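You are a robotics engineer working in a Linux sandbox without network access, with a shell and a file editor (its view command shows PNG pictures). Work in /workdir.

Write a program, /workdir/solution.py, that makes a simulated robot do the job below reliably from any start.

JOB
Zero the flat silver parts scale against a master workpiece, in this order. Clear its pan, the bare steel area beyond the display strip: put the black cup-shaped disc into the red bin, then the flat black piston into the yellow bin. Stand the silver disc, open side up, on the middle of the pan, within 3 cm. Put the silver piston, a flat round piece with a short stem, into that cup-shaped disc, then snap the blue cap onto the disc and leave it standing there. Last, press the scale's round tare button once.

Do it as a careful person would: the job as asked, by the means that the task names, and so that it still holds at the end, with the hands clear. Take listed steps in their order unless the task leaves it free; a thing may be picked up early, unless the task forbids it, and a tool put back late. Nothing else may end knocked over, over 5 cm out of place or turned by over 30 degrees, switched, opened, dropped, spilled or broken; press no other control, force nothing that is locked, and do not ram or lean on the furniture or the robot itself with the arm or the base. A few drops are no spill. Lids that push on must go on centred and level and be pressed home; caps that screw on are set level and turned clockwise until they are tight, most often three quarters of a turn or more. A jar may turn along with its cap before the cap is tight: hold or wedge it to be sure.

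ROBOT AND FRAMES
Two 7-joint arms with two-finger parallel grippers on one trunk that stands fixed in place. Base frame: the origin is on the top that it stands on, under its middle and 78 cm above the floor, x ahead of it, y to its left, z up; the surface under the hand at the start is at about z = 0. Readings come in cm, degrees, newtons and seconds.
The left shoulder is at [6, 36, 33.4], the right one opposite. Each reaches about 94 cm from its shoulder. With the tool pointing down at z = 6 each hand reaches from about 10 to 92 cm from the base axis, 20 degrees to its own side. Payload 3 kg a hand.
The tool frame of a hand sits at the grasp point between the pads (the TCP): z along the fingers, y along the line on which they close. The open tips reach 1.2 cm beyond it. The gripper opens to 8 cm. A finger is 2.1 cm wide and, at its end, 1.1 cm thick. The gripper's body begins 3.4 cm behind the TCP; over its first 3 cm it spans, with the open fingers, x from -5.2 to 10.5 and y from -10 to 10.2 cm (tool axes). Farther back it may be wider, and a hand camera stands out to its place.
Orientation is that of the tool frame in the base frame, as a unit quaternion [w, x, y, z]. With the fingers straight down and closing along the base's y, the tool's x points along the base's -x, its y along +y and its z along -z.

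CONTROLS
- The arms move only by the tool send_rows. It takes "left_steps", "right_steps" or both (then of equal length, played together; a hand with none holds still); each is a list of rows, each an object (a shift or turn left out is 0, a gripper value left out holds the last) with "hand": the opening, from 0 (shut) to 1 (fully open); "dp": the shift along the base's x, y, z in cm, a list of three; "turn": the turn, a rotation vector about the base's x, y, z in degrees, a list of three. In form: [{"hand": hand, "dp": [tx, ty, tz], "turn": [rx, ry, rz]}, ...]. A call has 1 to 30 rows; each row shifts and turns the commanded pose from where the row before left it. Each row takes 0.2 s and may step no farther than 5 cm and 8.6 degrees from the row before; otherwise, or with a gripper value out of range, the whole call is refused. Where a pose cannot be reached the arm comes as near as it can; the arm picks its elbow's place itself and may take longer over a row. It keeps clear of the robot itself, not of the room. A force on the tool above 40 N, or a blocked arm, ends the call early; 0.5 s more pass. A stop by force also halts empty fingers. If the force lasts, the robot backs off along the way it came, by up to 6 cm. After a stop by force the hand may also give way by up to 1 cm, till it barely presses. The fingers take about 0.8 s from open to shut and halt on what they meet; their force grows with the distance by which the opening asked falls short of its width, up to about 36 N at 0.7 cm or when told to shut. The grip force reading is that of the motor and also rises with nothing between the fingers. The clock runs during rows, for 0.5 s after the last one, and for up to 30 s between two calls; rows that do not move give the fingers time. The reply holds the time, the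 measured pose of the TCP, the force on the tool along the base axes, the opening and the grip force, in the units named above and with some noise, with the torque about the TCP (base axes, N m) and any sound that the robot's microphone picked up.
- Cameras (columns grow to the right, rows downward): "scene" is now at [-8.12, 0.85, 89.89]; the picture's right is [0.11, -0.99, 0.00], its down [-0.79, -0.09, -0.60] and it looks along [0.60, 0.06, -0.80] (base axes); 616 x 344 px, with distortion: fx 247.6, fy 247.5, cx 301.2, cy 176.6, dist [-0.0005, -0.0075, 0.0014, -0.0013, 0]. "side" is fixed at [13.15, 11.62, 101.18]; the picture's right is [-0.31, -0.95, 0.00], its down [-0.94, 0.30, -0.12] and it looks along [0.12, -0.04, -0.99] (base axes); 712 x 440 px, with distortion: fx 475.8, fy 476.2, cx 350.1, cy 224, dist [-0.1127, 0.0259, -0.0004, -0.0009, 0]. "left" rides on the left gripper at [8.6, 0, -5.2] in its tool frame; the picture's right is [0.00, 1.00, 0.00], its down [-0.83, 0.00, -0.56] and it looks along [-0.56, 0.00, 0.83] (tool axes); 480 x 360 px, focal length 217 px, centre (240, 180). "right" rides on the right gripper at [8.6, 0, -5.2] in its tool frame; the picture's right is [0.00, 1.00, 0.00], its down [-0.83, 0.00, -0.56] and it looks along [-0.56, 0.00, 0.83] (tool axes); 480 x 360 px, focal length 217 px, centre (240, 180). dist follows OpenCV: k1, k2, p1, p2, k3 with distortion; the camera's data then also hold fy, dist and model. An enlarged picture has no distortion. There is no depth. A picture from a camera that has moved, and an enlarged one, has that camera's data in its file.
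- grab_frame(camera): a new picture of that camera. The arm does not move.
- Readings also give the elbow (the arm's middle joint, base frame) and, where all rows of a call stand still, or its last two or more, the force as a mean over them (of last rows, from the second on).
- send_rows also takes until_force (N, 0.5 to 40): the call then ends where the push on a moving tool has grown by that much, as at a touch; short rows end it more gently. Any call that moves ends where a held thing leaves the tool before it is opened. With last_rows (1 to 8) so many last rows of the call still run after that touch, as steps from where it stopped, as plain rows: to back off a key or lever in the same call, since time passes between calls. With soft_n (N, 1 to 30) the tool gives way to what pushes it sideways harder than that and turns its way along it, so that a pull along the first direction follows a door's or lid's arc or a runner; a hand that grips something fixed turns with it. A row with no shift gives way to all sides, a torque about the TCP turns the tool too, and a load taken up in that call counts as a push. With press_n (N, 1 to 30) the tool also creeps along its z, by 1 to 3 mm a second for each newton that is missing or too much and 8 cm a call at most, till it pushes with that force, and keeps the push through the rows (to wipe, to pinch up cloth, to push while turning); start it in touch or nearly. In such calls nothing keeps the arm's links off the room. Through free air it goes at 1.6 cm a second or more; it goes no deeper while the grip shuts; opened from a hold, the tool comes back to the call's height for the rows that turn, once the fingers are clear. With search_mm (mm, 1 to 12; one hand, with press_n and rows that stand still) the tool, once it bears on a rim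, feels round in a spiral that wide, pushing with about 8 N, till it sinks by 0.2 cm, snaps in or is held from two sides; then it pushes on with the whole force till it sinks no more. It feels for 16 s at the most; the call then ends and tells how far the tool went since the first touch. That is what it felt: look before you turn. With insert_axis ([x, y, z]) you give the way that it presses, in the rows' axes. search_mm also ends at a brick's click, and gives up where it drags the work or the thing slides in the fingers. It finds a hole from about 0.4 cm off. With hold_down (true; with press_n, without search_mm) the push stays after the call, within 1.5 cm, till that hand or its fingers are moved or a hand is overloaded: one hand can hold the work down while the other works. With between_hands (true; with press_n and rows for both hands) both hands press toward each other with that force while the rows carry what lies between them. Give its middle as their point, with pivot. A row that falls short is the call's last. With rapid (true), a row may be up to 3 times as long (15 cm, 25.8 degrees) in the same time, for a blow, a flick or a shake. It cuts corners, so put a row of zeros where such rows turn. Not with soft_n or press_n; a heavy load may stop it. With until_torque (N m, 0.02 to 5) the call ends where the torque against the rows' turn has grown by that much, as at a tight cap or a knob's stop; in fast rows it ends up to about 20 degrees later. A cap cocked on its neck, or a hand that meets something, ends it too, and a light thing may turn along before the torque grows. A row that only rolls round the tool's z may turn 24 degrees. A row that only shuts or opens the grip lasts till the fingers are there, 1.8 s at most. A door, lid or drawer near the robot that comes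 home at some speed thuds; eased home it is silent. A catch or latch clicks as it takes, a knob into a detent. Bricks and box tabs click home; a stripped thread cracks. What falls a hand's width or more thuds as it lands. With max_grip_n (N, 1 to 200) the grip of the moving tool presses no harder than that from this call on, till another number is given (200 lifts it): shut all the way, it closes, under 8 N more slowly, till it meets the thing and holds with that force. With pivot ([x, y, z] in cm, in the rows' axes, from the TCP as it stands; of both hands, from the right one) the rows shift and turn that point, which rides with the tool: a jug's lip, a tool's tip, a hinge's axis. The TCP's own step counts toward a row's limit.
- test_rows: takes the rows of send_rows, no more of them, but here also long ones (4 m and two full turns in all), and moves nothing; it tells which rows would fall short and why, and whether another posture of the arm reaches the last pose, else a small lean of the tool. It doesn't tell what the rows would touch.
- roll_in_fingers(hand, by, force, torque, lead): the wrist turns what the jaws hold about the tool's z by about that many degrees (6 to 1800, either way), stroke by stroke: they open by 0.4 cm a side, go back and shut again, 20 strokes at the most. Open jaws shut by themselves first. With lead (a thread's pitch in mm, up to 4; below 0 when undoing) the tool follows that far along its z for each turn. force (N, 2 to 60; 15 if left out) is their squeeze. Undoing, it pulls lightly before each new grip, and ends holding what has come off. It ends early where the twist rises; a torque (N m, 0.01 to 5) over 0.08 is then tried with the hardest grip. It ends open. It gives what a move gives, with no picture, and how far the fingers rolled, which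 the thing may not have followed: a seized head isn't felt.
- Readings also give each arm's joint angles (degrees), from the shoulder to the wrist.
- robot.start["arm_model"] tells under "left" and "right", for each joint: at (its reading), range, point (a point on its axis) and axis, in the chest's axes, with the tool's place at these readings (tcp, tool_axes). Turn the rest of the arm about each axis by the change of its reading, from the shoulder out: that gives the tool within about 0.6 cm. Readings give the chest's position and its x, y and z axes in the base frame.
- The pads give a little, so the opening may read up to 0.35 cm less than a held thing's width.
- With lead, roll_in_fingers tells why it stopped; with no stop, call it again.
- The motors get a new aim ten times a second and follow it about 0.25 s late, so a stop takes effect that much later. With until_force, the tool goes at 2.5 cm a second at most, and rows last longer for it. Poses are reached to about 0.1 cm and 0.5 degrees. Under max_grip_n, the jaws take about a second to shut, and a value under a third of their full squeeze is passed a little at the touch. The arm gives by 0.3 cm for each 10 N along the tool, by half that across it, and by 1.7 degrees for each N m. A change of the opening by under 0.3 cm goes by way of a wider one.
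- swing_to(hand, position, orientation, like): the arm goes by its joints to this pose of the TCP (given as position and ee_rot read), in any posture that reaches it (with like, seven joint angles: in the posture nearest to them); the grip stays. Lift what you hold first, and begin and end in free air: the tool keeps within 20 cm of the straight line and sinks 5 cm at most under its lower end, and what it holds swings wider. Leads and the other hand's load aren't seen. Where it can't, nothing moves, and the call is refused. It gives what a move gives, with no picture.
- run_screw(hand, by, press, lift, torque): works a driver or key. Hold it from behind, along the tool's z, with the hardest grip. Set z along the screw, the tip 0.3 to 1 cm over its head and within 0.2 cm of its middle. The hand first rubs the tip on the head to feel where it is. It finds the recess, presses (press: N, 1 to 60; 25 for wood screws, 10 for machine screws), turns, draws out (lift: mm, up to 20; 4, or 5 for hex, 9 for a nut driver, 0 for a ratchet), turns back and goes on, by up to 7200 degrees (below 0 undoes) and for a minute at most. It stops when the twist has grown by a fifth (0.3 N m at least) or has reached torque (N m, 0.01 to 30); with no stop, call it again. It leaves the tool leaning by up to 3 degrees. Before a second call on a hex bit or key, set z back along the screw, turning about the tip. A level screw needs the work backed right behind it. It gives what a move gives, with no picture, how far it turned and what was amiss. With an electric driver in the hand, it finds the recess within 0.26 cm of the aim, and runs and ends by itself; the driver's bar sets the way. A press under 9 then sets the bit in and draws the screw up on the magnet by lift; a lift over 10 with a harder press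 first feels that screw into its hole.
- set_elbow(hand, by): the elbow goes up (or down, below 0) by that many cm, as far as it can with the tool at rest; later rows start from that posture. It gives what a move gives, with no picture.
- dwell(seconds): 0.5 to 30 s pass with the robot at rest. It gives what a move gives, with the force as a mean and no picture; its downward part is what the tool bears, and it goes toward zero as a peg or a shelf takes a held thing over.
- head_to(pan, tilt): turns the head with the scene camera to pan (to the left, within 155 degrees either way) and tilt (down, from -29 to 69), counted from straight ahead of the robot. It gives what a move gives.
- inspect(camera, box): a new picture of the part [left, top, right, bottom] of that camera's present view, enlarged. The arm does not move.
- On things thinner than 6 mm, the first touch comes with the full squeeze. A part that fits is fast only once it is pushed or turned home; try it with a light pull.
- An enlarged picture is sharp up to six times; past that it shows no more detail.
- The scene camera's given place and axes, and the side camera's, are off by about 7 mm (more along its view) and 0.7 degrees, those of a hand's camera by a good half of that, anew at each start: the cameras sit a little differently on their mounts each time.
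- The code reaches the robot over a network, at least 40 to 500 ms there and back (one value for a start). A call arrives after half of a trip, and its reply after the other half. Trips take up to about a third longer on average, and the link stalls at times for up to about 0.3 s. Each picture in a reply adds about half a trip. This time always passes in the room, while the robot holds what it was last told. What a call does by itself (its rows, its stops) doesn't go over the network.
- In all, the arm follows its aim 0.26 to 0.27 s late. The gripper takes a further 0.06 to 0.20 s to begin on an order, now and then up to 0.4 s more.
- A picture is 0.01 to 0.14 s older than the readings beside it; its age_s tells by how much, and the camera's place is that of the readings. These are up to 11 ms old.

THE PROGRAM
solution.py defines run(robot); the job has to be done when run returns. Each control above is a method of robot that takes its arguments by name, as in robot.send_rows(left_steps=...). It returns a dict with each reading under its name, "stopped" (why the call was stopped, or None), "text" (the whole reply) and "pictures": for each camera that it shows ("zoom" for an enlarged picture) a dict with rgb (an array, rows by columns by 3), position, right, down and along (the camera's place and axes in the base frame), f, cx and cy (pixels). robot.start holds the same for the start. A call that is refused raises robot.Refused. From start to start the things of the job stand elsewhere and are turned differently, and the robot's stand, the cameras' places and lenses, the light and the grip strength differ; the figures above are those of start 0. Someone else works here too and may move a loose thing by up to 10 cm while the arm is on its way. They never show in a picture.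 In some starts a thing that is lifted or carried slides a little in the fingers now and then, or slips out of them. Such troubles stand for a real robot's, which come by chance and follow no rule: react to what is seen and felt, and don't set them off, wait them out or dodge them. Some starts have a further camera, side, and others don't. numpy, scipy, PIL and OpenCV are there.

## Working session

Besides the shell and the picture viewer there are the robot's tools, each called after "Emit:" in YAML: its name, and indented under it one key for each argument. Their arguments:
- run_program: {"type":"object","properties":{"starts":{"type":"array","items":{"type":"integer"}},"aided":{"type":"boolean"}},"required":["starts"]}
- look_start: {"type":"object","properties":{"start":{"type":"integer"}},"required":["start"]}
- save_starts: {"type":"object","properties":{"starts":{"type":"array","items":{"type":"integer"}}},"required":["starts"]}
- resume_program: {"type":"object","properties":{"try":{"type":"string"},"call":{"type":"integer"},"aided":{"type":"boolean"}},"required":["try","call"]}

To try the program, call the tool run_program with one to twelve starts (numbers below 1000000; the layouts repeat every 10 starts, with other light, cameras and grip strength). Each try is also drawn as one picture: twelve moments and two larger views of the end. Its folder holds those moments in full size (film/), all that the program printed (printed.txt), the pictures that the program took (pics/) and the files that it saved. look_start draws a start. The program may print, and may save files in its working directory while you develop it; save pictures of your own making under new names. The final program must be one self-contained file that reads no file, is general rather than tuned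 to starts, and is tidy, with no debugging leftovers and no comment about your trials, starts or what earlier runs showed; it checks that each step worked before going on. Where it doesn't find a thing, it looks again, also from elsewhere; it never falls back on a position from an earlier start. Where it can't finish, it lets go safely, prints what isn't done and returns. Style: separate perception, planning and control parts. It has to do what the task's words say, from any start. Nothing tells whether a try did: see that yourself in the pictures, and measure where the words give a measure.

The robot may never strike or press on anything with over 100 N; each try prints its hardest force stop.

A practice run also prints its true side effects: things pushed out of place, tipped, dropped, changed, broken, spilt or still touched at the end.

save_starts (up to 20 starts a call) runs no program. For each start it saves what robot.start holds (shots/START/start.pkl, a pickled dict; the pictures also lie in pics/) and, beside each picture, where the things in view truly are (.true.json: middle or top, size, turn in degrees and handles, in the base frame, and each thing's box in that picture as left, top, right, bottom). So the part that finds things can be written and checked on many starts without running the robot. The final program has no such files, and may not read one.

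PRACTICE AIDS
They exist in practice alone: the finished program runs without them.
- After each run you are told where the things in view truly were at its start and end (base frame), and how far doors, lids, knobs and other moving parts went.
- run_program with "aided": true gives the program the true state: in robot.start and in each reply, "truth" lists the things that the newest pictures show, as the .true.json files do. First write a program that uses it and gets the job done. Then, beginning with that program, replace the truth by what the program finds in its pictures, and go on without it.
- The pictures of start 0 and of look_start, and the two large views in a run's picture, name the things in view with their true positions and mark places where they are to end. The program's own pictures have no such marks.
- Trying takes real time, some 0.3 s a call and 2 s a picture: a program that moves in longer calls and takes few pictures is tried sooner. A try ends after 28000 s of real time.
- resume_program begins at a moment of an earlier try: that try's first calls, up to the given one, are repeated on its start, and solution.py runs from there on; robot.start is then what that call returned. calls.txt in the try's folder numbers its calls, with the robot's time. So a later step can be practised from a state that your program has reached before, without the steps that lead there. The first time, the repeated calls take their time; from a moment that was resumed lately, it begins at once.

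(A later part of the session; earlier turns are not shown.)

```bash
cd /workdir && cat src/a_head.py && cat src/b_see.py
```

```text
"""Zero the parts scale against a master workpiece.

The file has four parts: the shapes of the things, perception (pictures in, places out),
planning (places in, hand poses out) and control (the arms and the steps of the job).
Lengths are in cm, angles in degrees, forces in newtons, places in the base frame.
"""
import itertools
from dataclasses import dataclass, replace

import cv2
import numpy as np
from scipy.optimize import least_squares, minimize
from scipy.signal import correlate
from scipy.spatial.transform import Rotation

UP = np.array([0.0, 0.0, 1.0])


def turned(yaw):
    """The matrix of a turn about the vertical."""
    return Rotation.from_euler("z", yaw, degrees=True).as_matrix()


def flat_distance(a, b):
    return float(np.hypot(a[0] - b[0], a[1] - b[1]))


# ======================================================================================
# Shapes
# ======================================================================================

def circle(radius, centre=(0, 0)):
    angle = np.linspace(0, 2 * np.pi, 120, endpoint=False)
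    return np.column_stack([np.cos(angle), np.sin(angle)]) * radius + centre


def oblong(half, corner=0.0, centre=(0, 0)):
    """Evenly spaced points round a rectangle with rounded corners."""
    arc = circle(corner + 1e-3)
    knots = arc + np.sign(np.roll(arc, -1, 0) + arc) * (np.array(half) - corner)
    knots = np.vstack([knots, knots[:1]])
    length = np.r_[0, np.cumsum(np.linalg.norm(np.diff(knots, axis=0), axis=1))]
    along = np.arange(0, length[-1], 0.05)
    return np.column_stack([np.interp(along, length, knots[:, k]) for k in (0, 1)]) + centre


def box_points(lower, upper, spacing=1.2):
    """Points on the faces of a box."""
    ticks = [np.linspace(a, b, int(np.ceil((b - a) / spacing)) + 1) for a, b in zip(lower, upper)]
    points = np.array(list(itertools.product(*ticks)))
    return points[(np.isclose(points, lower) | np.isclose(points, upper)).any(1)]


def tube_points(radius, bottom, top):
    """Points on the wall of an upright tube."""
    return np.array([(x, y, z) for x, y in circle(radius)[::6]
                     for z in np.linspace(bottom, top, int(np.ceil((top - bottom) / 1.2)) + 1)])


@dataclass(frozen=True)
class Shape:
    """A round thing, measured from the middle of its foot."""
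    colour: str
    solids: tuple               # tubes: inner radius, outer radius, bottom, top
    edges: tuple                # circular edges that show from near by: radius, height
    face: tuple                 # a circle on its upper face: radius, height
    marks: tuple = ()           # circular edges that show from afar: radius, height, weight
    underside: tuple = ()       # circular edges that show once it has tipped
    flanks: bool = False        # whether the straight outlines of its tubes count as edges
    waist: float = 0.0          # the height at which it is widest
    grip_width: float = 0.0
    grip_height: float = 0.0
    tip_height: float = 0.0     # no corner of a finger that takes it goes lower
    usual_lean: float = 20.0    # of the fingers that take it, at most
    least_score: float = 0.47   # of a fit that counts as a sighting

    @property
    def radius(self):
        return max(solid[1] for solid in self.solids)

    @property
    def height(self):
        return max(solid[3] for solid in self.solids)

    @property
    def tipped(self):
        """The shape as it shows when it lies any way up; from afar it is no more than a lump."""
        lump = tuple((share * self.radius, 0.8 * self.radius, 0.14) for share in np.linspace(0.7, 1.15, 10))
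        return replace(self, edges=self.edges + self.underside, flanks=True, marks=lump)

    def hull(self, foot, margin=0.0):
        """Points round the thing as it stands there."""
        return foot + tube_points(self.radius + margin, 0, self.height)

    def waist_height(self, axis):
        """How high the middle of its waist is when it lies with its axis this way."""
        return max(radius * np.hypot(*axis[:2]) + (self.waist - z) * axis[2]
                   for _, radius, *heights in self.solids for z in heights)

    def lying_foot(self, place, axis):
        """Its foot when it lies at this place with its axis this way."""
        return place + self.waist_height(axis) * UP - self.waist * axis


def cup_shape(colour, top, grip_height, least_score):
    return Shape(colour, solids=((0, 2.0, 0, 0.5), (1.5, 2.0, 0, top)),
                 edges=((1.935, top), (1.56, top), (1.995, top - 0.07), (1.5, top - 0.07), (0.4, 0.5)),
                 face=(1.75, top), marks=((1.97, top, 0.55), (1.53, top, 0.45)), underside=((1.935, 0), (1.995, 0.07)),
                 waist=top / 2, grip_width=4.0, grip_height=grip_height, tip_height=0.7, least_score=least_score)


def piston_shape(colour):
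    return Shape(colour, solids=((0, 1.43, 0, 0.6), (0, 1.48, 0.26, 0.34), (0, 0.4, 0, 1.55)),
                 edges=((1.365, 0.6), (1.425, 0.535), (1.425, 0.385), (1.47, 0.26), (1.42, 0.07),
                        (0.335, 1.55), (0.4, 1.49)),
                 face=(0.95, 0.6), marks=((1.41, 0.55, 0.75), (0.38, 1.55, 0.25)), underside=((1.365, 0),),
                 waist=0.3, grip_width=0.8, grip_height=1.97, tip_height=0.77, least_score=0.4)


SHAPES = {
    "black disc": cup_shape("black", top=2.1, grip_height=1.9, least_score=0.47),
    "black piston": piston_shape("black"),
    "silver disc": cup_shape("silver", top=2.5, grip_height=2.0, least_score=0.41),
    "silver piston": piston_shape("silver"),
    "blue cap": Shape("blue", solids=((0, 1.45, 0, 0.4), (0, 2.0, 0.4, 0.8)),
                      edges=((1.935, 0.8), (1.995, 0.735), (2.0, 0.48), (0.45, 0.8)),
                      face=(1.2, 0.8), marks=((1.98, 0.75, 1.0),), underside=((1.39, 0), (1.45, 0.06), (1.935, 0.4)),
                      waist=0.6, grip_width=4.0, grip_height=1.55, tip_height=0.25, usual_lean=10),
    "capped disc": Shape("blue", solids=((0, 2.0, 0, 2.9),),
                         edges=((1.935, 2.9), (1.995, 2.835), (2.0, 2.58), (0.45, 2.9)),
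                         face=(1.2, 2.9), marks=((1.98, 2.85, 1.0),), underside=((1.935, 0), (1.995, 0.07)),
                         waist=1.45, grip_width=4.0, grip_height=2.0, tip_height=0.7),
    "tare button": Shape("black", solids=((0, 0.9, 0, 0.25),), edges=((0.9, 0.2), (0.9, 0.02)), face=(0.75, 0.25),
                         marks=((0.9, 0.15, 1.0),)),
}
# The silver disc with the silver piston down on its floor; the edges are the piston's.
SEATED_PISTON = Shape("silver", solids=((1.5, 2.0, 0, 2.5), (0, 1.43, 0, 1.1), (0, 0.4, 0, 2.05)),
                      edges=((1.365, 1.1), (1.425, 1.035), (0.335, 2.05), (0.4, 1.99)), face=(0.3, 2.05),
                      least_score=0.4)
BORE_RADIUS = 1.5
CAP_SEAT = 2.1      # the height of the cap's foot over the disc's when it is on

SCALE_HALF, SCALE_TOP, SCALE_CORNER = (8.35, 7.85), 1.8, 1.7
PAN_MIDDLE, TARE_BUTTON, DISPLAY = (1.8, 0.0), (-6.2, -5.2), (-6.15, 0.0)   # in the scale's frame
DISPLAY_HALF = (1.25, 3.0)
BIN_HALF, BIN_TOP, BIN_LOW_END, BIN_SLOPE_START, BIN_FLOOR = (7.5, 5.0), 5.0, 3.0, 2.3, 0.3
PALLET_HALF, PALLET_TOP, PALLET_HOLE, PALLET_HOLE_RADIUS = (5.75, 9.25), 15.2, (3.15, 6.35), 2.15

CAMERA_PLACE = np.array([8.6, 0.0, -5.2])       # of a hand's camera, in the tool frame
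CAMERA_AXES = ((0, 1, 0), (-0.8275, 0, -0.5615), (-0.5615, 0, 0.8275))      # right, down, along
FINGER_TIP = 1.2
PALM = ((-3.2, -10.2, -3.5), (3.2, 10.2, -3.4))


def finger_boxes(opening):
    """Lower and upper corners of the boxes that hold the two fingers, in the tool frame."""
    boxes = []
    for side in (-1, 1):
        for thickness, back, front in ((1.25, -0.9, FINGER_TIP), (2.0, -2.0, -0.7), (2.8, -3.4, -1.8)):
            y = sorted((side * opening / 2, side * (opening / 2 + thickness)))
            boxes.append(((-1.05, y[0], back), (1.05, y[1], front)))
    return boxes


@dataclass(frozen=True)
class Place:
    """Where an oblong thing stands."""
    x: float
    y: float
    yaw: float

    def __repr__(self): return f"({self.x:.1f},{self.y:.1f},{self.yaw:.0f})"  # LOG

    @property
    def middle(self):
        return np.array([self.x, self.y, 0.0])

    def point(self, local, z=0.0):
        return self.middle + turned(self.yaw) @ [local[0], local[1], z]

    def local(self, points):
        return (points - self.middle) @ turned(self.yaw)

    def covers(self, points, half, margin=0.0):
        return (np.abs(self.local(points)[..., :2]) <= np.add(half, margin)).all(-1)


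# ======================================================================================
# Perception
# ======================================================================================

class View:
    """A picture without distortion, with its camera. `mount` corrects the camera's given pose
    (shift and rotation vector in its own axes); `hidden` are point sets whose hulls block the view."""

    def __init__(self, picture, mount=np.zeros(6), hidden=()):
        self.picture = picture
        self.rgb = picture["rgb"]
        u, _, vt = np.linalg.svd(np.column_stack([picture[k] for k in ("right", "down", "along")]))
        self.origin = picture["position"] + u @ vt @ mount[:3]
        self.axes = u @ vt @ Rotation.from_rotvec(mount[3:]).as_matrix()
        self.focal = picture["f"]
        self.centre = np.array([picture["cx"], picture["cy"]]) - 0.5
        self.mount, self.hidden = mount, hidden
        self._clear = None

    def behind(self, screens):
        """The same view with more of it hidden."""
        return View(self.picture, self.mount, [*self.hidden, *screens])

    def coarsened(self, point, pixels_per_cm):
        """The same view with no more than so many pixels to the cm at a point."""
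        factor = min(pixels_per_cm / self.pixels_per_cm(point), 1)
        rgb = cv2.resize(self.rgb, None, fx=factor, fy=factor, interpolation=cv2.INTER_AREA)
        lens = {key: factor * self.picture[key] for key in ("f", "cx", "cy")}
        return View({**self.picture, **lens, "rgb": rgb}, self.mount, self.hidden)

    def project(self, points):
        local = np.tensordot(np.asarray(points, float) - self.origin, self.axes, 1)
        return self.centre + self.focal * local[..., :2] / np.maximum(local[..., 2:], 0.1)

    def pixels_per_cm(self, point):
        return self.focal / np.linalg.norm(point - self.origin)

    def clear(self):
        """Zero where the picture is hidden, else one."""
        if self._clear is None:
            self._clear = np.ones(self.rgb.shape[:2], np.float32)
            for corners in self.hidden:
                hull = cv2.convexHull(self.project(corners).round().astype(np.int32))
                cv2.fillConvexPoly(self._clear, hull, 0)
            self._clear = cv2.erode(self._clear, np.ones((5, 5)), borderValue=0)
        return self._clear

    def sample(self, image, points):
        pixels = np.atleast_2d(self.project(points)).astype(np.float32)
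        values = cv2.remap(image, pixels[..., 0], pixels[..., 1], cv2.INTER_LINEAR)
        return values.reshape(np.shape(points)[:-1] + image.shape[2:])

    def sees(self, points):
        return self.sample(self.clear(), points) > 0.99


class Grid:
    """A level raster; its rows run along x and its columns along y."""

    def __init__(self, centre, half, step):
        self.step = step
        self.x, self.y = (np.arange(c - h, c + h + step / 2, step)
                          for c, h in zip(centre, np.broadcast_to(half, 2)))

    def points(self, z=0.0):
        return np.stack(np.broadcast_arrays(self.x[:, None], self.y[None], z), -1)

    def peak(self, scores):
        i, j = np.unravel_index(np.argmax(scores), scores.shape)
        return float(scores[i, j]), self.x[i], self.y[j]


def edge_field(image, blur):
    """Per pixel, the edge's strength (saturating at one) along twice the angle of its normal."""
    smooth = cv2.GaussianBlur(np.sqrt(image.astype(np.float32) + 4), (0, 0), blur)
    across = cv2.Sobel(smooth, cv2.CV_32F, 1, 0, scale=blur / 8)
    down = cv2.Sobel(smooth, cv2.CV_32F, 0, 1, scale=blur / 8)
    aa, dd, ad = (across ** 2).sum(-1), (down ** 2).sum(-1), (across * down).sum(-1)
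    strength = np.sqrt(aa + dd)
    return np.dstack([aa - dd, 2 * ad]) / (strength * (strength + 0.25) + 1e-6)[..., None]


def level_edges(views, grid, z):
    """The edge field that the views show on the level z; sharper views count for more."""
    points = grid.points(z)
    total, weight = np.zeros(points.shape[:2] + (2,), np.float32), np.zeros(points.shape[:2], np.float32)
    for view in views:
        seen = cv2.erode(view.sees(points).astype(np.float32), np.ones((5, 5))) * view.focal ** 2
        if seen.any():
            rows, columns = (np.flatnonzero(seen.any(axis)) for axis in (1, 0))
            part = np.s_[max(rows[0] - 2, 0):rows[-1] + 3, max(columns[0] - 2, 0):columns[-1] + 3]
            shrink = view.pixels_per_cm(points[rows[len(rows) // 2], columns[len(columns) // 2]]) * grid.step
            image = cv2.GaussianBlur(view.rgb, (0, 0), shrink / 2) if shrink > 1.3 else view.rgb
            total[part] += edge_field(view.sample(image, points[part]), 0.9) * seen[part][..., None]
            weight += seen
    return total / np.maximum(weight, 1)[..., None]


def outline_match(field, grid, outlines, yaw=0.0):
    """For each cell, how well the weighted closed outlines fit the edge field when centred there."""
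    reach = int(max(np.linalg.norm(line, axis=1).max() for line, _ in outlines) / grid.step) + 2
    kernel = np.zeros((2 * reach + 1, 2 * reach + 1), np.complex64)
    for line, weight in outlines:
        cells = line @ turned(yaw)[:2, :2].T / grid.step + reach
        tangent = (np.roll(cells, -1, 0) - np.roll(cells, 1, 0)) @ [1j, 1]
        np.add.at(kernel, tuple(cells.round().astype(int).T), -(tangent / abs(tangent)) ** 2 * weight / len(line))
    return correlate(field[..., 0] + 1j * field[..., 1], kernel, "same", "fft").real


def best_place(grid, yaws, scores_at):
    """The place with the best score of all the yaws, and that score."""
    (score, x, y), yaw = max((grid.peak(scores_at(yaw)), yaw) for yaw in yaws)
    return Place(x, y, yaw), score


def descend(cost, start, steps, tolerance):
    """Minimise a cost by the simplex method."""
    start = np.asarray(start, float)
    simplex = np.vstack([start, start + np.diag(steps)])
    return minimize(cost, start, method="Nelder-Mead",
                    options=dict(initial_simplex=simplex, xatol=tolerance, fatol=np.inf, maxfev=600))


SCALE_OUTLINES = [(oblong(SCALE_HALF, SCALE_CORNER), 0.6), (oblong(DISPLAY_HALF, 0, DISPLAY), 0.25),
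                  (circle(SHAPES["tare button"].radius, TARE_BUTTON), 0.15)]


def find_scale(views, centre, reach, yaws=range(-180, 180, 4)):
    """The likeliest place of the scale within `reach` of a centre, and its score."""
    for step in (0.25, 0.1):
        grid = Grid(centre, reach + 12, step)
        field = level_edges(views, grid, SCALE_TOP)
< truncated lines 320-454 >
...])
    sight = eye - points
    sight /= np.linalg.norm(sight, axis=1)[:, None]
    probes = points[:, None] + np.arange(0.15, 4, 0.1)[:, None] * sight[:, None]
    radius, z = np.hypot(probes[..., 0], probes[..., 1]), probes[..., 2]
    shown = view.sees(foot + points @ frame.T)
    for inner, outer, bottom, top in shape.solids:
        shown &= ~((radius > inner + 0.04) & (radius < outer - 0.04) & (z > bottom) & (z < top - 0.04)).any(1)
    return points[shown], tangents[shown]


def edge_pixels(view, points, tangents, foot, frame):
    """Where edge points fall in the picture, and twice the angle of their normals as complex numbers."""
    pixels = view.project(foot + np.stack([points, points + 0.01 * tangents]) @ frame.T)
    normals = -((pixels[1] - pixels[0]) @ [1, 1j]) ** 2
    return pixels[0], normals / (np.abs(normals) + 1e-12)


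def rough_places(view, shape, foot, frame, slack, depth):
    """The best few places within `slack` across the line of sight and `depth` along it, each with its support."""
    ray = foot + shape.face[1] * frame[:, 2] - view.origin
    scale, distance = view.focal / (ray @ view.axes[:, 2]), np.linalg.norm(ray)
    field = edge_field(view.rgb, max(0.025 * scale, 0.8)) @ np.array([1, 1j], np.complex64)
    points, tangents = visible_edges(view, shape, foot, frame)
    rows, columns = (np.arange(n) - n // 2 for n in field.shape)
    within = np.hypot(rows[:, None], columns) < slack * scale
    found, count = [], int(np.ceil(depth / distance / 0.015))
    for stretch in 0.015 * np.arange(-count, count + 1):
        pixels, normals = edge_pixels(view, points, tangents, foot + stretch * ray, frame)
        kernel = np.zeros_like(field)
        np.add.at(kernel, tuple(np.clip(pixels[:, ::-1].round(), 0, np.array(field.shape) - 1).astype(int).T), normals)
        scores = np.where(within, correlate(field, kernel, "same", "fft").real, -np.inf)
        i, j = np.unravel_index(np.argmax(scores), scores.shape)
        across = view.axes[:, :2] @ [columns[j], rows[i]] / scale
        seen = (ray + across) * ray[2] / (ray + across)[2] if depth == 0 else (ray + across) * (1 + stretch)
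        found.append((scores[i, j] - 0.1 * len(points), foot + seen - ray))
    return sorted(found, key=lambda item: -item[0])[:3]


def fit_round(view, shape, foot, axis=UP, slack=1.0, depth=0.0, tilts=()):
    """Fit the shape's edges to a close picture, starting within `slack` of `foot`. Without `depth`
    it keeps its height. It may turn about the axes in `tilts`."""
    foot, frame = np.asarray(foot, float), frame_about(axis)
    ray = foot + shape.face[1] * frame[:, 2] - view.origin
    shifts = frame_about(ray).T * [[1], [1], [0.5 * np.linalg.norm(ray) / shape.radius]] if depth else np.eye(3)[:2]
    tilts = np.array(tilts, float).reshape(-1, 3) / shape.radius
    blurs = (0.024, 0.013)
    fields = [edge_field(view.rgb, max(blur * view.pixels_per_cm(foot), 0.8)) for blur in blurs]

    def refine(start):
        def posed(values):
            axes = Rotation.from_rotvec(values[len(shifts):] @ tilts).as_matrix() @ frame
            return start + values[:len(shifts)] @ shifts + shape.face[1] * (frame - axes)[:, 2], axes

        def misfit(values):
            pixels, normals = edge_pixels(view, points, tangents, *posed(values))
            edges = cv2.remap(field, pixels[None].astype(np.float32), None, cv2.INTER_LINEAR)[0]
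            return -np.mean(edges[:, 0] * normals.real + edges[:, 1] * normals.imag)

        best = np.zeros(len(shifts) + len(tilts))
        for blur, field in zip(blurs, fields):
            points, tangents = visible_edges(view, shape, *posed(best))
            if len(points) < 40:
                return Sighting(foot, axis, 0.0)
            best = descend(misfit, best, np.full(len(best), blur), 0.002).x
        place, axes = posed(best)
        return Sighting(place, axes[:, 2], -misfit(best))

    if len(visible_edges(view, shape, foot, frame)[0]) < 40:
        return Sighting(foot, axis, 0.0)
    starts = rough_places(view, shape, foot, frame, slack, depth)
    return max((refine(start) for _, start in starts), key=lambda seen: seen.score)


def rough_poses(view, shape, place, slack):
    """The best few unlike guesses, as (foot, axis), at how a shape lies within `slack` of a place."""
    coarse, guesses, unlike = view.coarsened(place, 12), [], []
    for tilt in np.radians(np.arange(0, 181, 12)):
        for heading in np.linspace(0, 2 * np.pi, int(30 * np.sin(tilt)) + 1, endpoint=False):
            axis = np.array([np.sin(tilt) * np.cos(heading), np.sin(tilt) * np.sin(heading), np.cos(tilt)])
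            support, foot = rough_places(coarse, shape, shape.lying_foot(place, axis), frame_about(axis), slack, 0)[0]
            guesses.append((support, foot, axis))
    for _, foot, axis in sorted(guesses, key=lambda guess: -guess[0]):
        if len(unlike) < 6 and all(axis @ other < 0.95 for _, other in unlike):
            unlike.append((foot, axis))
    return unlike


def fit_any_way(views, shape, place, slack):
    """Fit a shape that lies near a place, whichever way up, so that it explains most edges in all the views.
    The sighting's foot is the place under its waist, and its score that of the view that shows it least."""
    def fit(view, pixels_per_cm, place, axis):
        foot, tilts = shape.lying_foot(place, axis), frame_about(axis).T[:2]
        seen = fit_round(view.coarsened(foot, pixels_per_cm), shape, foot, axis, slack=0.3, tilts=tilts)
        return replace(seen, foot=np.r_[(seen.foot + shape.waist * seen.axis)[:2], place[2]])

    def edges(view, seen):
        return len(visible_edges(view, shape, shape.lying_foot(seen.foot, seen.axis), frame_about(seen.axis))[0])

    results = []
    for first in views:
        for foot, axis in rough_poses(first, shape, place, slack):
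            seen = Sighting(np.r_[(foot + shape.waist * axis)[:2], place[2]], axis, 0.0)
            for pixels_per_cm in (12, 20, 30):
                seen = fit(first, pixels_per_cm, seen.foot, seen.axis)
            fits = [fit(view, 30, seen.foot, seen.axis) for view in views]
            support = sum((each.score - 0.2) * edges(view, each) for view, each in zip(views, fits))
            results.append((support, replace(seen, score=min(each.score for each in fits))))
    return max(results, key=lambda result: result[0])[1]


def settled(view, shape, sighting, floor):
    """The sighting's foot, slid along the line of sight until it stands on the level `floor`."""
    ray = sighting.foot + shape.face[1] * UP - view.origin
    return sighting.foot + ray * (floor - sighting.foot[2]) / ray[2]


def has_its_colour(view, shape, foot):
    """Whether the upper face of the thing there has the shape's colour. Against the shiny pan,
    black and silver cannot be told apart."""
    def ring(radius, z):
        return foot + np.column_stack([circle(radius), np.full(120, z)])

    face, around, brightness = ring(*shape.face), ring(shape.radius + 0.9, 0), view.rgb.max(-1)
    if np.median(view.sample(brightness, face)) < 0.68 * np.median(view.sample(brightness, around)):
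        colour = "black"
    else:
        colour = "blue" if view.sample(colour_mask(view.rgb, "blue"), face).mean() > 0.7 else "silver"
    return colour == shape.colour or (foot[2] > 0 and shape.colour != "blue")


def fit_mount(looks, height):
    """A hand camera's mount error from looks at one still point of known height.
    Each look is the picture and the point in the camera's axes. Also gives each look's misfit."""
    def misfits(values):
        errors = []
        for picture, seen in looks:
            view = View(picture, values[:6])
            error = (np.r_[values[6:], height] - view.origin) @ view.axes - seen
            errors.append(error @ frame_about(seen) * [1, 1, 0.1])
        return np.array(errors)

    first = View(looks[0][0])
    prior = 0.01 / np.array([0.5, 0.5, 0.5, 0.008, 0.008, 0.008])
    fit = least_squares(lambda values: np.r_[misfits(values).ravel(), values[:6] * prior],
                        np.r_[np.zeros(6), (first.origin + first.axes @ looks[0][1])[:2]],
                        loss="soft_l1", f_scale=0.015, x_scale=[1, 1, 1, 0.05, 0.05, 0.05, 1, 1])
    return fit.x[:6], np.linalg.norm(misfits(fit.x), axis=1)


def display_reads_zero(view, scale):
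    """Whether the display shows two signs of which the first is a ring: '0 g'."""
    grid = Grid(DISPLAY, np.subtract(DISPLAY_HALF, 0.2), 0.025)
    points = grid.points(SCALE_TOP)[::-1, ::-1] @ turned(scale.yaw).T + scale.middle
    grey = view.sample(cv2.cvtColor(view.rgb, cv2.COLOR_RGB2GRAY), points)
    shade = cv2.morphologyEx(cv2.GaussianBlur(grey, (0, 0), 1), cv2.MORPH_BLACKHAT, np.ones((21, 21)))
    _, ink = cv2.threshold(shade, 0, 255, cv2.THRESH_OTSU)
    contours, links = cv2.findContours(ink, cv2.RETR_CCOMP, cv2.CHAIN_APPROX_SIMPLE)
    boxes = [cv2.boundingRect(contour) for contour in contours]
    signs = sorted((box[0], k) for k, box in enumerate(boxes) if links[0, k, 3] < 0 and box[3] * grid.step > 0.8)
    if len(signs) != 2:
        return False
    first = signs[0][1]
    return any(links[0, k, 3] == first and box[3] > 0.55 * boxes[first][3] for k, box in enumerate(boxes))


class World:
    """What has been seen so far."""

    def __init__(self):
        self.scale = None
        self.pallet = None
        self.bins = {}          # colour: Place
        self.parts = {}         # name: its foot or, if it has tipped, the place under its waist
        self.tipped = {}        # name: axis
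        self.unreached = []     # (side, pose) where an arm has fallen short
        self.taken = []         # places where something unseen stands
        self.misleading = []    # camera places from which a fixture wrongly seemed to have moved

    def floor(self, points):
        """The height of what a thing would stand on there."""
        return SCALE_TOP * self.scale.covers(points, SCALE_HALF) + BIN_FLOOR * self.in_bins(points)

    def in_bins(self, points):
        return np.any([place.covers(points, BIN_HALF) for place in self.bins.values()], axis=0)

    def pan_middle(self):
        return self.scale.point(PAN_MIDDLE, SCALE_TOP)

    def parts_at(self, point):
        """The parts that stand on, under or over a point."""
        return [name for name, foot in self.parts.items() if flat_distance(foot, point) < SHAPES[name].radius]

    def screens(self, foot, eye):
        """Point sets round what stands between an eye and the part at this place."""
        things = [SHAPES[name].hull(other) for name, other in self.parts.items() if name not in self.parts_at(foot)]
        if foot[2] < SCALE_TOP / 2:
            things.append(np.array([self.scale.point(p, SCALE_TOP) for p in oblong(SCALE_HALF, SCALE_CORNER)[::10]]))
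        toward = (eye - foot) * [1, 1, 0] / flat_distance(eye, foot) ** 2
        things = [points[np.abs((points - foot) @ toward - 0.45) < 0.45] for points in things]
        return [points for points in things if len(points) > 2]

    def fixtures(self):
        return {"scale": self.scale, "conveyor": self.pallet,
                "red bin": self.bins.get("red"), "yellow bin": self.bins.get("yellow")}

    def missing(self):
        return [name for name, place in self.fixtures().items() if place is None]

    def note_fixtures(self, views, centre):
        """Take the scale, the pallet and the bins from a survey, as far as it shows them well."""
        scale, score = find_scale(views, centre, 26)
        if score > (0.55 if self.scale else 0.45):
            self.scale = scale
        if not self.pallet:
            pallet, score = find_pallet(views, (centre[0] + 10, centre[1]), (26, 34))
            LOG("pallet", pallet, round(score, 2))
            self.pallet = pallet if score > 0.36 else None
        for colour in ("red", "yellow"):
            place, share = find_bin(views[0], colour, centre, (30, 50))
            if share > (0.95 if colour in self.bins else 0.8):
                self.bins[colour] = place

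    def follow_bins(self, view):
        """Keep up with the bins in a passing view. Gives the colours of those that have left their place."""
        gone = []
        for colour, old in self.bins.items():
            grid = Grid(old.middle, 9, 0.4)
            there = level_colour(view, grid, colour, (0.0, BIN_LOW_END))[old.covers(grid.points(), BIN_HALF, -1.2)]
            if np.mean(there != 0) > 0.15:
                place, share = find_bin(view, colour, old.middle, 21)
                LOG("follow", colour, place, round(share, 2), np.mean(there < 0).round(2))
                if share > 0.9 and flat_distance(view.origin, place.middle) < view.origin[2]:
                    self.bins[colour] = place
                elif np.mean(there < 0) > 0.2:
                    gone.append(colour)
        return gone

    def follow_scale(self, view):
        """Keep up with the scale in a passing view; tells whether it seems to have left its place."""
        old = self.scale
        there, score_there = find_scale([view], old.middle, 0.6, [old.yaw])
        _, score = find_scale([view], old.middle, 12, old.yaw + np.arange(-24, 25, 4))
        LOG("scale", there, round(score_there, 2), round(score, 2))
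        if score_there > 0.5:
            self.scale = there
        return score > max(score_there + 0.06, 0.3)

    def forget(self, name):
        self.tipped.pop(name, None)
        return self.parts.pop(name, None)

    def join_parts(self):
        """From now on the silver disc, the piston in it and the cap on it are one thing."""
        if "silver disc" in self.parts:
            self.parts["capped disc"] = self.parts["silver disc"]
        for name in ("silver disc", "silver piston", "blue cap"):
            self.forget(name)

    def candidates(self, views, name, shape, centre):
        """Places where a survey seems to show the part in this shape, the likeliest first."""
        grid, pan, found = Grid(centre, (25, 33), 0.1), Grid(self.scale.middle, 12, 0.1), []
        for area, floor in ((grid, 0.0), (pan, SCALE_TOP)):
            if floor and shape.colour != "black" and not {"black disc", "black piston"} <= set(self.parts):
                continue
            points = area.points()
            scores = round_scores(views, shape, area, floor) - 0.2 * self.in_bins(points)
            scores[self.scale.covers(points, SCALE_HALF) != bool(floor)] = -1
            others = {**self.parts, "tare button": self.scale.point(TARE_BUTTON)}
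            for other, foot in others.items():
                if other != name:
                    scores[np.linalg.norm((points - foot)[..., :2], axis=-1) < SHAPES[other].radius + 0.6] = -1
            bonus = 0.15 * (shape.colour == "black" and floor > 0)
            found += [(score + bonus, np.array([x, y, floor])) for score, x, y in peaks(area, scores, 0.36)]
        return [foot for _, foot in sorted(found, key=lambda item: -item[0])]
```

```bash
cd /workdir && cat src/c_plan.py
```

```text
# ======================================================================================
# Planning
# ======================================================================================

SHOULDERS = {"left": np.array([6.0, 36.0, 33.4]), "right": np.array([6.0, -36.0, 33.4])}
OUTWARD = {"left": 1, "right": -1}
HOVER = 7.0         # from this far back along the tool, the hand looks at its work
TRAVEL_HEIGHT = 8.0     # an empty hand keeps its fingertips above the bins
MOST_SLIDE = 1.6    # a part that slides farther down in the fingers falls out
MARGIN = 0.5        # kept round what has been seen, where there is room for it
TIGHT_MARGIN = 0.15
LOW_PITCHES = (-50, 30)     # how far the hand can lean with its fingertips near the table
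# How the hand looks at a part to measure its camera's mount: turn, distance, and how far it aims aside.
CAMERA_CHECK_LOOKS = ((0, 17, 0), (-85, 10, 2), (-85, 5, 0), (0, 9, -3), (85, 10, -2), (85, 5, 0), (0, 5, 0))

# The conveyor and what stands by it, as boxes in the pallet's frame.
STATION = (((-5.75, -9.25, 14.5), (5.75, 9.25, 15.2)),      # pallet
           ((-4.8, -8, 10.8), (4.8, 8, 14.5)),              # its carrier
           ((-5.2, -8.4, 15.2), (5.2, 8.4, 17.4)),          # workpieces on it
           ((-4.5, -9, 0), (3, -2.5, 10.8)),                # leg
           ((-2.5, -9, 6), (60, 80, 11)),                   # beams
           ((-9.5, 22, 0), (-2, 30, 13.5)),                 # sensor bracket
           ((-21, 31, 0), (-8, 56, 7)),                     # control panel
           ((-12.7, 33, 0), (-8.3, 37.3, 8.7)))             # emergency stop
CAMERA_POLE = ((-12, -2.5, 0), (6.5, 2.5, 100))
ARM_BASE_RADIUS, ARM_BASE_TOP = 10.3, 42.0      # with the room that the robot keeps round itself

# The left hand and wrist without the fingers, as boxes in the tool frame; the right ones mirror them.
HAND = (((-3.2, -10.2, -9.5), (3.2, 10.2, -3.4)),
        ((-5.2, -3.2, -8.0), (-3.2, 3.2, -3.8)),
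        ((7.2, -1.3, -7.8), (10.5, 1.3, -4.2)),
        ((3.2, -1.3, -9.5), (9.0, 1.3, -6.0)),
        ((-5.0, 3.0, -15.0), (5.0, 9.5, -10.3)),
        ((-0.8, -10.8, -12.8), (0.8, -4.0, -7.0)))
WRIST = ((4.5, -15.5, -9.5), (5.6, -20.0, -15.5))           # radius, back, front
# The hand's underside bulges beside the fingers. A grasp with room to spare keeps that off the bins' rims too.
BULGES = (((-1.5, 3.0, -3.4), (1.5, 7.4, -2.4)), ((-1.5, -7.4, -3.4), (1.5, -3.0, -2.4)))


@dataclass(frozen=True)
class Pose:
    """A pose of the tool: pointing down, leant toward its heading by `pitch`, turned by `yaw`."""
    point: np.ndarray
    yaw: float = 0.0
    pitch: float = 0.0

    @property
    def axes(self):
        (c, d), (s, t) = np.cos(np.radians([self.yaw, self.pitch])), np.sin(np.radians([self.yaw, self.pitch]))
        return np.array([[-c * d, -s, c * t], [-s * d, c, s * t], [-t, 0, -d]])

    def shifted(self, shift):
        return replace(self, point=self.point + shift)

    def backed(self, distance):
        return self.shifted(-distance * self.axes[:, 2])

    def backed_to(self, z):
        return self.backed(max(z - self.point[2], 0) / -self.axes[2, 2])

    def raised_to(self, z):
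        return self.shifted(max(z - self.point[2], 0) * UP)


HAND_POINTS = np.vstack([box_points(*box) for box in HAND] + [tube_points(*tube) for tube in WRIST])


@dataclass(frozen=True)
class Load:
    """A part in the fingers: its foot and its axis in the tool frame, and its width between the pads."""
    name: str
    foot: np.ndarray
    axis: np.ndarray
    width: float

    def points(self):
        points = np.vstack([tube_points(*solid[1:]) for solid in SHAPES[self.name].solids])
        return self.foot + points @ frame_about(self.axis).T

    @property
    def upright_pitch(self):
        """The lean of the tool at which the part stands upright."""
        return float(np.degrees(np.arctan2(-self.axis[0], -self.axis[2])))

    def pose_for(self, foot, yaw, pitch):
        """The pose that brings the part's foot to this place."""
        return Pose(foot - Pose(foot, yaw, pitch).axes @ self.foot, yaw, pitch)


def planned_load(name, pitch):
    """How a standing part sits in fingers that take it with this lean."""
    shape, lean = SHAPES[name], np.radians(abs(pitch))
    height = max(shape.grip_height, shape.tip_height + FINGER_TIP * np.cos(lean) + 1.05 * np.sin(lean))
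    axis = UP @ Pose(UP, 0, pitch).axes
    return Load(name, -height * axis, axis, shape.grip_width)


def tipped_load(name, axis, pose, waist):
    """A tipped part in the fingers, taken to stand the way it will be let go of: a black one as it lies,
    any other turned back as far as the hand can."""
    shape = SHAPES[name]
    load = Load(name, (waist - pose.point) @ pose.axes, axis @ pose.axes, 2 * shape.radius)
    pitch = pose.pitch if shape.colour == "black" else np.clip(load.upright_pitch, *LOW_PITCHES)
    axes = replace(pose, pitch=pitch).axes
    x, y, z = axes @ load.foot
    lowest = min(z - shape.waist_height(axes @ load.axis), -FINGER_TIP - 0.7)
    return replace(load, foot=[x, y, lowest] @ axes, axis=UP @ axes)


def tool_points(side, opening, load=None):
    """Points on the hand, its fingers and its load, in the tool frame."""
    parts = [HAND_POINTS * [1, OUTWARD[side], 1]] + [box_points(*box) for box in finger_boxes(opening)]
    return np.vstack(parts + ([load.points()] if load else []))


class Obstacles:
    """Everything known but the named parts, as upright boxes and cylinders, widened for safety."""

    def __init__(self, world, without=(), margin=MARGIN):
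        origin = Place(0, 0, 0)
        solids = [(origin, (-200, -200, -10), (200, 200, 0), 0), (origin, *CAMERA_POLE, 0)]
        solids += [(Place(x, y, 0), (0, 0, 0), (0, 0, ARM_BASE_TOP), ARM_BASE_RADIUS) for x, y, _ in SHOULDERS.values()]
        if world.pallet:
            solids += [(world.pallet, lower - 0.8 * margin * UP, upper + 0.8 * margin * UP, margin)
                       for lower, upper in STATION]
        if world.scale:
            solids.append((world.scale, (*np.negative(SCALE_HALF), 0), (*SCALE_HALF, SCALE_TOP), 0.6 * margin))
        x, y = BIN_HALF
        for place in world.bins.values():
            solids += [(place, (*lower, 0), (*upper, BIN_TOP), margin) for lower, upper in (
                ((-x, -y), (x, 0.3 - y)), ((-x, y - 0.3), (x, y)), ((-x, -y), (0.3 - x, y)), ((x - 0.3, -y), (x, y)))]
        solids += [(Place(*foot[:2], 0), (0, 0, 0), (0, 0, foot[2] + SHAPES[name].height), SHAPES[name].radius + 0.2)
                   for name, foot in world.parts.items() if name not in without]
        middles = [np.add(lower, upper) / 2 for _, lower, upper, _ in solids]
        self.middle = np.array([solid[0].point(middle, middle[2]) for solid, middle in zip(solids, middles)])
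        self.axes = np.array([turned(solid[0].yaw) for solid in solids])
        self.half = np.array([np.subtract(upper, lower) / 2 for _, lower, upper, _ in solids])
        self.margin = np.array([solid[3] for solid in solids])
        self.unreached = world.unreached

    def bar(self, side, pose):
        """Whether the arm has already failed to reach much the same pose."""
        return any(side == arm and flat_distance(pose.point, other.point) < 4
                   and abs(pose.yaw - other.yaw) < 15 and abs(pose.pitch - other.pitch) < 8
                   for arm, other in self.unreached)

    def distances(self, points, which=slice(None), height_weight=1.0):
        """How far each point is from each obstacle; below zero inside it."""
        out = np.abs((points - self.middle[which, None]) @ self.axes[which]) - self.half[which, None]
        beside = (np.hypot(np.maximum(out[..., 0], 0), np.maximum(out[..., 1], 0))
                  + np.minimum(np.maximum(out[..., 0], out[..., 1]), 0) - self.margin[which, None])
        above = height_weight * out[..., 2]
        return np.hypot(np.maximum(beside, 0), np.maximum(above, 0)) + np.minimum(np.maximum(beside, above), 0)

    def gaps(self, pose, points, height_weight=1.0):
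        """How far the tool's points stay from each obstacle. Heights are known best and may count for more."""
        gaps = self.distances(pose.backed(8).point[None])[:, 0] - 14
        near = gaps < 2
        gaps[near] = self.distances(pose.point + points @ pose.axes.T, near, height_weight).min(1)
        return gaps


def bearing(side, point):
    """The direction in which a point lies from a shoulder."""
    return float(np.degrees(np.arctan2(*(point - SHOULDERS[side])[1::-1])))


def strain(side, pose):
    """What a pose costs the arm; infinite beyond its reach or its wrist's travel, or close by the other shoulder."""
    along = pose.axes[:, 2]
    flange = pose.point - 20.7 * along - SHOULDERS[side]
    inward = along * (flange @ along) - flange
    wrist = flange + 8.8 * inward / np.linalg.norm(inward)
    span, room = np.linalg.norm(wrist), np.linalg.norm(wrist + SHOULDERS[side] * [0, 2, 0])
    twist = OUTWARD[side] * (bearing(side, pose.point) - pose.yaw)
    if not (23 < span < 70.5 and -105 < twist < 170 and room > 21):
        return np.inf
    return max(30 - span, 0) + 0.5 * max(span - 65, 0) + (twist / 110) ** 2 + max(25 - room, 0)


def headings(side, point):
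    """The yaws that are tried for the hand at a point."""
    return 10.0 * np.round(bearing(side, point) / 10) + np.arange(-170, 171, 10)


def best_stance(side, obstacles, points, options, approach=(0, 1.5, 3, 5, HOVER, 10, 13)):
    """Of the (cost, pose) options, the cheapest once reach and room along its approach are counted."""
    ranked = [(cost + max(strain(side, pose), strain(side, pose.backed(min(approach[-1], HOVER + 2)))), pose)
              for cost, pose in options if not obstacles.bar(side, pose)]
    best = (np.inf, None)
    for cost, pose in sorted(ranked, key=lambda option: option[0]):
        if cost >= best[0]:
            break
        gaps = np.inf
        for some, distance in itertools.product((points[::13], points), approach):
            gaps = np.minimum(gaps, obstacles.gaps(pose.backed(distance), some, 2.0))
            if gaps.min() < -0.02:
                break
        else:
            cost += 1.5 * np.sum(np.maximum(1.5 - gaps, 0) ** 2)
            best = min(best, (cost, pose), key=lambda option: option[0])
    return best


def bin_spots(place):
    """Places for a part's foot in a bin, each with its cost: off the middle or above the floor is worse."""
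    return [(0.3 * abs(along) + 1.2 * drop, place.point((along, 0), BIN_FLOOR + drop))
            for along in (0, -2, 2, -3.5, 3.5) for drop in (0, 1, 2)]


def free_spots(world, near):
    """Level places on the table or the pan with nothing else near by, each with its cost."""
    points = Grid(near, 14, 2.0).points().reshape(-1, 3)
    points[:, 2] = world.floor(points)
    room = Obstacles(world).distances(points + 0.05 * UP, height_weight=100).min(0)
    level = world.scale.covers(points, SCALE_HALF, -2.5) & (world.scale.local(points)[:, 0] > -2) | (points[:, 2] == 0)
    return [(0.3 * flat_distance(point, near) - gap, point) for point, gap in zip(points[level], room[level])
            if gap > 2.6 and all(flat_distance(point, other) > 5 for other in world.taken)]


def is_in_station(world, place):
    """Whether a place lies inside the conveyor's leg or one of its fittings."""
    return world.pallet and any(np.all(np.diff([lower, world.pallet.local(place + UP), upper], axis=0) > 0)
                                for lower, upper in STATION)


def is_open_ground(world, place):
    """Whether nothing known stands on or over a place, nor is it on the scale's display strip."""
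    on_strip = world.scale.covers(place, SCALE_HALF) and world.scale.local(place)[0] < DISPLAY[0] + 2
    crowded = any(flat_distance(place, foot) < SHAPES[name].radius + 0.9 for name, foot in world.parts.items())
    return not on_strip and not crowded and Obstacles(world).distances(place + np.outer([1, 5.6, 9, 13], UP)).min() > 0


def plan_release(side, world, load, spots, yaw, tilt):
    """The pose in which the hand lets go of its load on one of the (cost, foot) spots,
    with about this yaw, and with the load tilted by no more than `tilt`."""
    options = [(cost + 0.01 * abs(heading - yaw) + 0.15 * abs(lean),
                load.pose_for(foot, heading, load.upright_pitch + lean))
               for cost, foot in spots for heading in headings(side, foot) for lean in np.arange(-tilt, tilt + 1, 10)]
    obstacles = Obstacles(world, [load.name, *world.parts_at(spots[0][1])])
    return best_stance(side, obstacles, tool_points(side, load.width + 1.0), options)


@dataclass(frozen=True)
class Grasp:
    """Which hand takes a part, in which pose, how far opened, with what margin, and how it will hold it."""
    side: str
    pose: Pose
    opening: float
    margin: float
    load: Load

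    def shifted(self, shift):
        return replace(self, pose=self.pose.shifted(shift))

    def is_free(self, world, foot):
        obstacles = Obstacles(world, world.parts_at(foot), self.margin)
        return obstacles.gaps(self.pose, tool_points(self.side, self.opening)).min() > -0.3 * self.margin - 0.02


def plan_grasp(world, name, spots, tilt, side_costs):
    """The grasp with which a part is best taken to one of the spots, or None. Where it is cramped,
    the fingers open less, the hand leans more and the margins shrink."""
    shape, foot = SHAPES[name], world.parts[name]
    for spare, more_lean, margin, bulges in ((1.8, 0, MARGIN, BULGES), (0.9, 10, MARGIN, BULGES),
                                             (0.8, 10, TIGHT_MARGIN, ())):
        obstacles, opening = Obstacles(world, world.parts_at(foot), margin), shape.grip_width + spare
        pitches = sorted(np.arange(-shape.usual_lean - more_lean, shape.usual_lean + more_lean + 1, 5), key=abs)
        least, best = np.inf, None
        for side, pitch in itertools.product(sorted(side_costs, key=side_costs.get), pitches):
            cost, load = side_costs[side] + 0.12 * abs(pitch), planned_load(name, pitch)
            if cost < least:
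                options = [(cost, load.pose_for(foot, yaw, pitch)) for yaw in headings(side, foot)]
                points = np.vstack([tool_points(side, opening), *(box_points(*box) for box in bulges)])
                cost, pose = best_stance(side, obstacles, points, options)
            if cost < least:
                cost += plan_release(side, world, load, spots, pose.yaw, tilt)[0]
            if cost < least:
                least, best = cost, Grasp(side, pose, opening, margin, load)
        if best:
            return best
    return None


def plan_pickup(world, name, side_costs):
    """The grasp across the waist of a tipped part, or None. The hand leans so that it can turn the part well back."""
    shape, place, axis = SHAPES[name], world.parts[name], world.tipped[name]
    waist, opening = place + shape.waist_height(axis) * UP, 2 * shape.radius + 1.0
    obstacles, plans = Obstacles(world, [name], TIGHT_MARGIN), []
    for side, side_cost in side_costs.items():
        along = np.degrees(np.arctan2(axis[1], axis[0])) + np.arange(-360, 361, 180)
        yaws, options = along if abs(axis[2]) < 0.99 else headings(side, place), []
        for yaw, pitch in itertools.product(yaws, range(*LOW_PITCHES, 5)):
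            pose = Pose(waist, yaw, pitch)
            turn = tipped_load(name, axis, pose, waist).upright_pitch - pitch
            options += [(side_cost + 0.1 * abs(pitch) - 0.3 * abs(turn) + 2 * abs(aside) + 2 * back,
                         pose.shifted(pose.axes @ [aside, 0, -back]))
                        for aside in (0, -0.5, 0.5) for back in (0, 0.4, 0.8)]
        plans.append((*best_stance(side, obstacles, tool_points(side, opening), options), side))
    _, pose, side = min(plans, key=lambda plan: plan[0])
    return pose and Grasp(side, pose, opening, TIGHT_MARGIN, tipped_load(name, axis, pose, waist))


@dataclass(frozen=True)
class Entry:
    """How a part goes into the silver disc: how deep, how far it draws the disc along, and at what leans."""
    depth: float
    draw: float
    leans: tuple


ENTRIES = {"silver piston": Entry(0.6, 1.1, (20, -20, 15, -15, 10, -10)), "blue cap": Entry(0.38, 0.5, (10, -10))}


def entry_way(load, mouth, yaw, lean):
    """Poses that lead a load into the bore of a loose cup. A close fit is entered at a lean: its low edge dips
    in and draws the cup along, which centres it, while it is set upright and sunk. Then the cup is drawn back."""
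    entry, toward = ENTRIES[load.name], -np.sign(lean) * turned(yaw)[:, 0]

    def pose(drawn, below, angle):
        """With the low edge so far beyond the wall of the bore, and so far below its mouth."""
        cos, sin = np.cos(np.radians(angle)), abs(np.sin(np.radians(angle)))
        foot = mouth + (drawn + BORE_RADIUS * (1 - cos)) * toward + (BORE_RADIUS * sin - below) * UP
        return load.pose_for(foot, yaw, load.upright_pitch + angle)

    dip = 0.08 + 0.008 * abs(lean)
    return [pose(-0.6, -0.6, lean), pose(-0.6, dip, lean), pose(0.1, dip, lean), pose(0.87 * entry.draw, dip, 0),
            pose(entry.draw, entry.depth, 0), pose(0, entry.depth, 0)]


def plan_entry(side, world, load, mouth, yaw):
    """The way into the bore at the best lean for which there is room, or else straight down."""
    def cost(lean):
        """A large lean is best, and one that draws the cup toward the pan's middle."""
        outward = np.sign(lean) * turned(yaw)[:, 0] @ (world.pan_middle() - mouth)
        return -abs(lean) + 0.05 * abs(load.upright_pitch + lean) + 1.5 * outward

    obstacles, points = Obstacles(world, world.parts_at(mouth)), tool_points(side, load.width)
    for lean in sorted(ENTRIES[load.name].leans, key=cost):
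        way = entry_way(load, mouth, yaw, lean)
        most_strain = strain(side, way[-1]) + 2
        if all(strain(side, pose) < most_strain and obstacles.gaps(pose, points).min() > 0.2 for pose in way):
            return way
    return entry_way(load, mouth, yaw, 0)


def plan_press(world, point, opening, side_costs):
    """The arm and the pose with which the shut fingertips, or one of the open ones, best rest on a point."""
    def resting(yaw, pitch):
        tip = (0, -opening / 2 - 0.55, FINGER_TIP) if opening else (0.9 * np.clip(pitch / 10, -1, 1), 0, FINGER_TIP)
        return Pose(point - Pose(point, yaw, pitch).axes @ tip, yaw, pitch)

    obstacles, most_lean = Obstacles(world, world.parts_at(point)), 5 if opening else 15
    plans = [(*best_stance(side, obstacles, tool_points(side, opening),
                           [(cost + 0.3 * abs(pitch), resting(yaw, pitch))
                            for yaw in headings(side, point) for pitch in range(-most_lean, most_lean + 1, 5)]), side)
             for side, cost in side_costs.items()]
    _, pose, side = min(plans, key=lambda plan: plan[0])
    return side, pose


def plan_look(side, world, point, yaw, opening, distance=HOVER + 2):
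    """A free pose from which the hand's camera sees a point from near by, with about this yaw."""
    options = [(0.03 * abs(heading - yaw) + 0.1 * abs(pitch) + 0.3 * more,
                Pose(point, heading, pitch).backed(distance + more))
               for heading in headings(side, point) for pitch in (0, -15, 15) for more in (0, 4, 8, 14)]
    return best_stance(side, Obstacles(world), tool_points(side, opening), options, approach=(0, 3, 6))[1]


def plan_survey(side, world, vantage):
    """A free pose near a vantage point from which the hand's camera looks down on the table, or None."""
    options = [(0.1 * abs(pitch + 15) + 0.02 * abs(yaw) + 0.2 * abs(dx) + 0.2 * abs(dy),
                Pose(np.add(vantage, (dx, dy, 0.0)), yaw, pitch))
               for dx, dy, yaw, pitch in itertools.product((0, 6, 12), (0, -8, 8), (0, -30, 30), (-15, -25, 0))]
    return best_stance(side, Obstacles(world), tool_points(side, 8), options, approach=(0,))[1]


def plan_camera_check(side, world, opening, tried):
    """The part that stands most freely within the arm's reach, best one not yet tried,
    and poses that see it from several sides."""
    obstacles = Obstacles(world)

    def merit(name):
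        foot = world.parts[name]
        covered = any(world.parts[other][2] > foot[2] for other in world.parts_at(foot))
        room = min(obstacles.distances(foot[None] + 14 * UP).min(), foot[0] - 3, 11)
        effort = strain(side, Pose(foot + 9 * UP, bearing(side, foot))) + 3 * tried.count(name)
        unfit = covered or name in world.tipped or world.in_bins(foot)
        return room + 3 * SHAPES[name].radius - 2 * effort - 100 * unfit

    name = max(world.parts, key=merit)
    top = world.parts[name] + SHAPES[name].height * UP
    poses = []
    for turn, distance, aside in CAMERA_CHECK_LOOKS:
        yaw = bearing(side, top) - 20 * OUTWARD[side] + turn
        poses.append(plan_look(side, world, top + turned(yaw) @ [abs(aside), aside, 0], yaw, opening, distance))
    return name, [pose for pose in poses if pose is not None]


def sweep(start, goal, pivot=None):
    """Poses from one to another, on a straight line or on an arc round a shoulder."""
    count = int(max(np.linalg.norm(goal.point - start.point) / 1.2, abs(goal.yaw - start.yaw) / 5,
                    abs(goal.pitch - start.pitch) / 4)) + 1
    ends = np.array([[*pose.point, pose.yaw, pose.pitch] for pose in (start, goal)])
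    if pivot is not None:
        spokes = (ends[:, :2] - pivot[:2]) @ [1, 1j]
        ends[:, 0], ends[:, 1] = np.abs(spokes), np.angle(spokes)
    values = np.linspace(ends[0], ends[1], count + 1)[1:]
    if pivot is not None:
        values[:, :2] = pivot[:2] + values[:, :1] * np.column_stack([np.cos(values[:, 1]), np.sin(values[:, 1])])
    return [Pose(value[:3], value[3], value[4]) for value in values]


def crossings(side, start, goal):
    """Ways from one pose to another: straight, round the shoulder, round either corner, and off to a side."""
    yield sweep(start, goal)
    yield sweep(start, goal, SHOULDERS[side])
    for first, second in ((start, goal), (goal, start)):
        corner = Pose(np.array([first.point[0], second.point[1], max(start.point[2], goal.point[2])]),
                      (start.yaw + goal.yaw) / 2, (start.pitch + goal.pitch) / 2)
        yield sweep(start, corner) + sweep(corner, goal)
    for aside in ((6, 0, 0), (-6, 0, 0), (0, 8, 0), (0, -8, 0), (14, 0, 0)):
        first, second = start.shifted(aside), goal.shifted(aside)
        yield sweep(start, first) + sweep(first, second) + sweep(second, goal)


def plan_routes(side, world, opening, load, start, goal, lowest):
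    """Free ways, the lowest first and none lower than `lowest`: up or back along the tool, across, and in again.
    On the way across, there is room for a load to slide down in the fingers."""
    def free(poses, points, room):
        return all(obstacles.gaps(pose, points).min() > room for pose in poses)

    obstacles, tool = Obstacles(world), tool_points(side, opening, load)
    sagging = np.vstack([tool, load.points() - MOST_SLIDE * load.axis]) if load else tool
    tightest = min(obstacles.gaps(pose, tool).min() for pose in (start, goal))
    lifts = (Pose.backed_to, Pose.raised_to) if max(abs(start.pitch), abs(goal.pitch)) > 2 else (Pose.raised_to,)
    for more, lift in itertools.product((0, 0.7, 1.5, 2.5, 3.5, 5, 7, 10, 13, 16, 20, 25), lifts):
        leave, arrive = lift(start, lowest + more), lift(goal, lowest + more)
        out, into = sweep(start, leave), sweep(arrive, goal)
        if free((leave, arrive), sagging, 0.3) and free(out + into, tool, min(tightest - 0.1, 0.2)):
            for across in crossings(side, leave, arrive):
                if all(strain(side, pose) < np.inf for pose in across[2:]) and free(across, sagging, 0.3):
                    yield out + across + into


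def plan_detours(side, world, opening, load, start, goal, lowest):
    """Free ways that begin with a step aside, for a hand that cannot rise where it is, beside the other arm."""
    def routes(first, last, height, most):
        return list(itertools.islice(plan_routes(side, world, opening, load, first, last, height), most))

    for ahead, outward in ((5, 5), (8, 0), (0, 8)):
        aside = start.raised_to(TRAVEL_HEIGHT).shifted((ahead, outward * OUTWARD[side], 0))
        if Obstacles(world).gaps(aside, tool_points(side, opening, load)).min() > 0.3:
            for out, on in itertools.product(routes(start, aside, TRAVEL_HEIGHT, 1), routes(aside, goal, lowest, 3)):
                yield out + on
```

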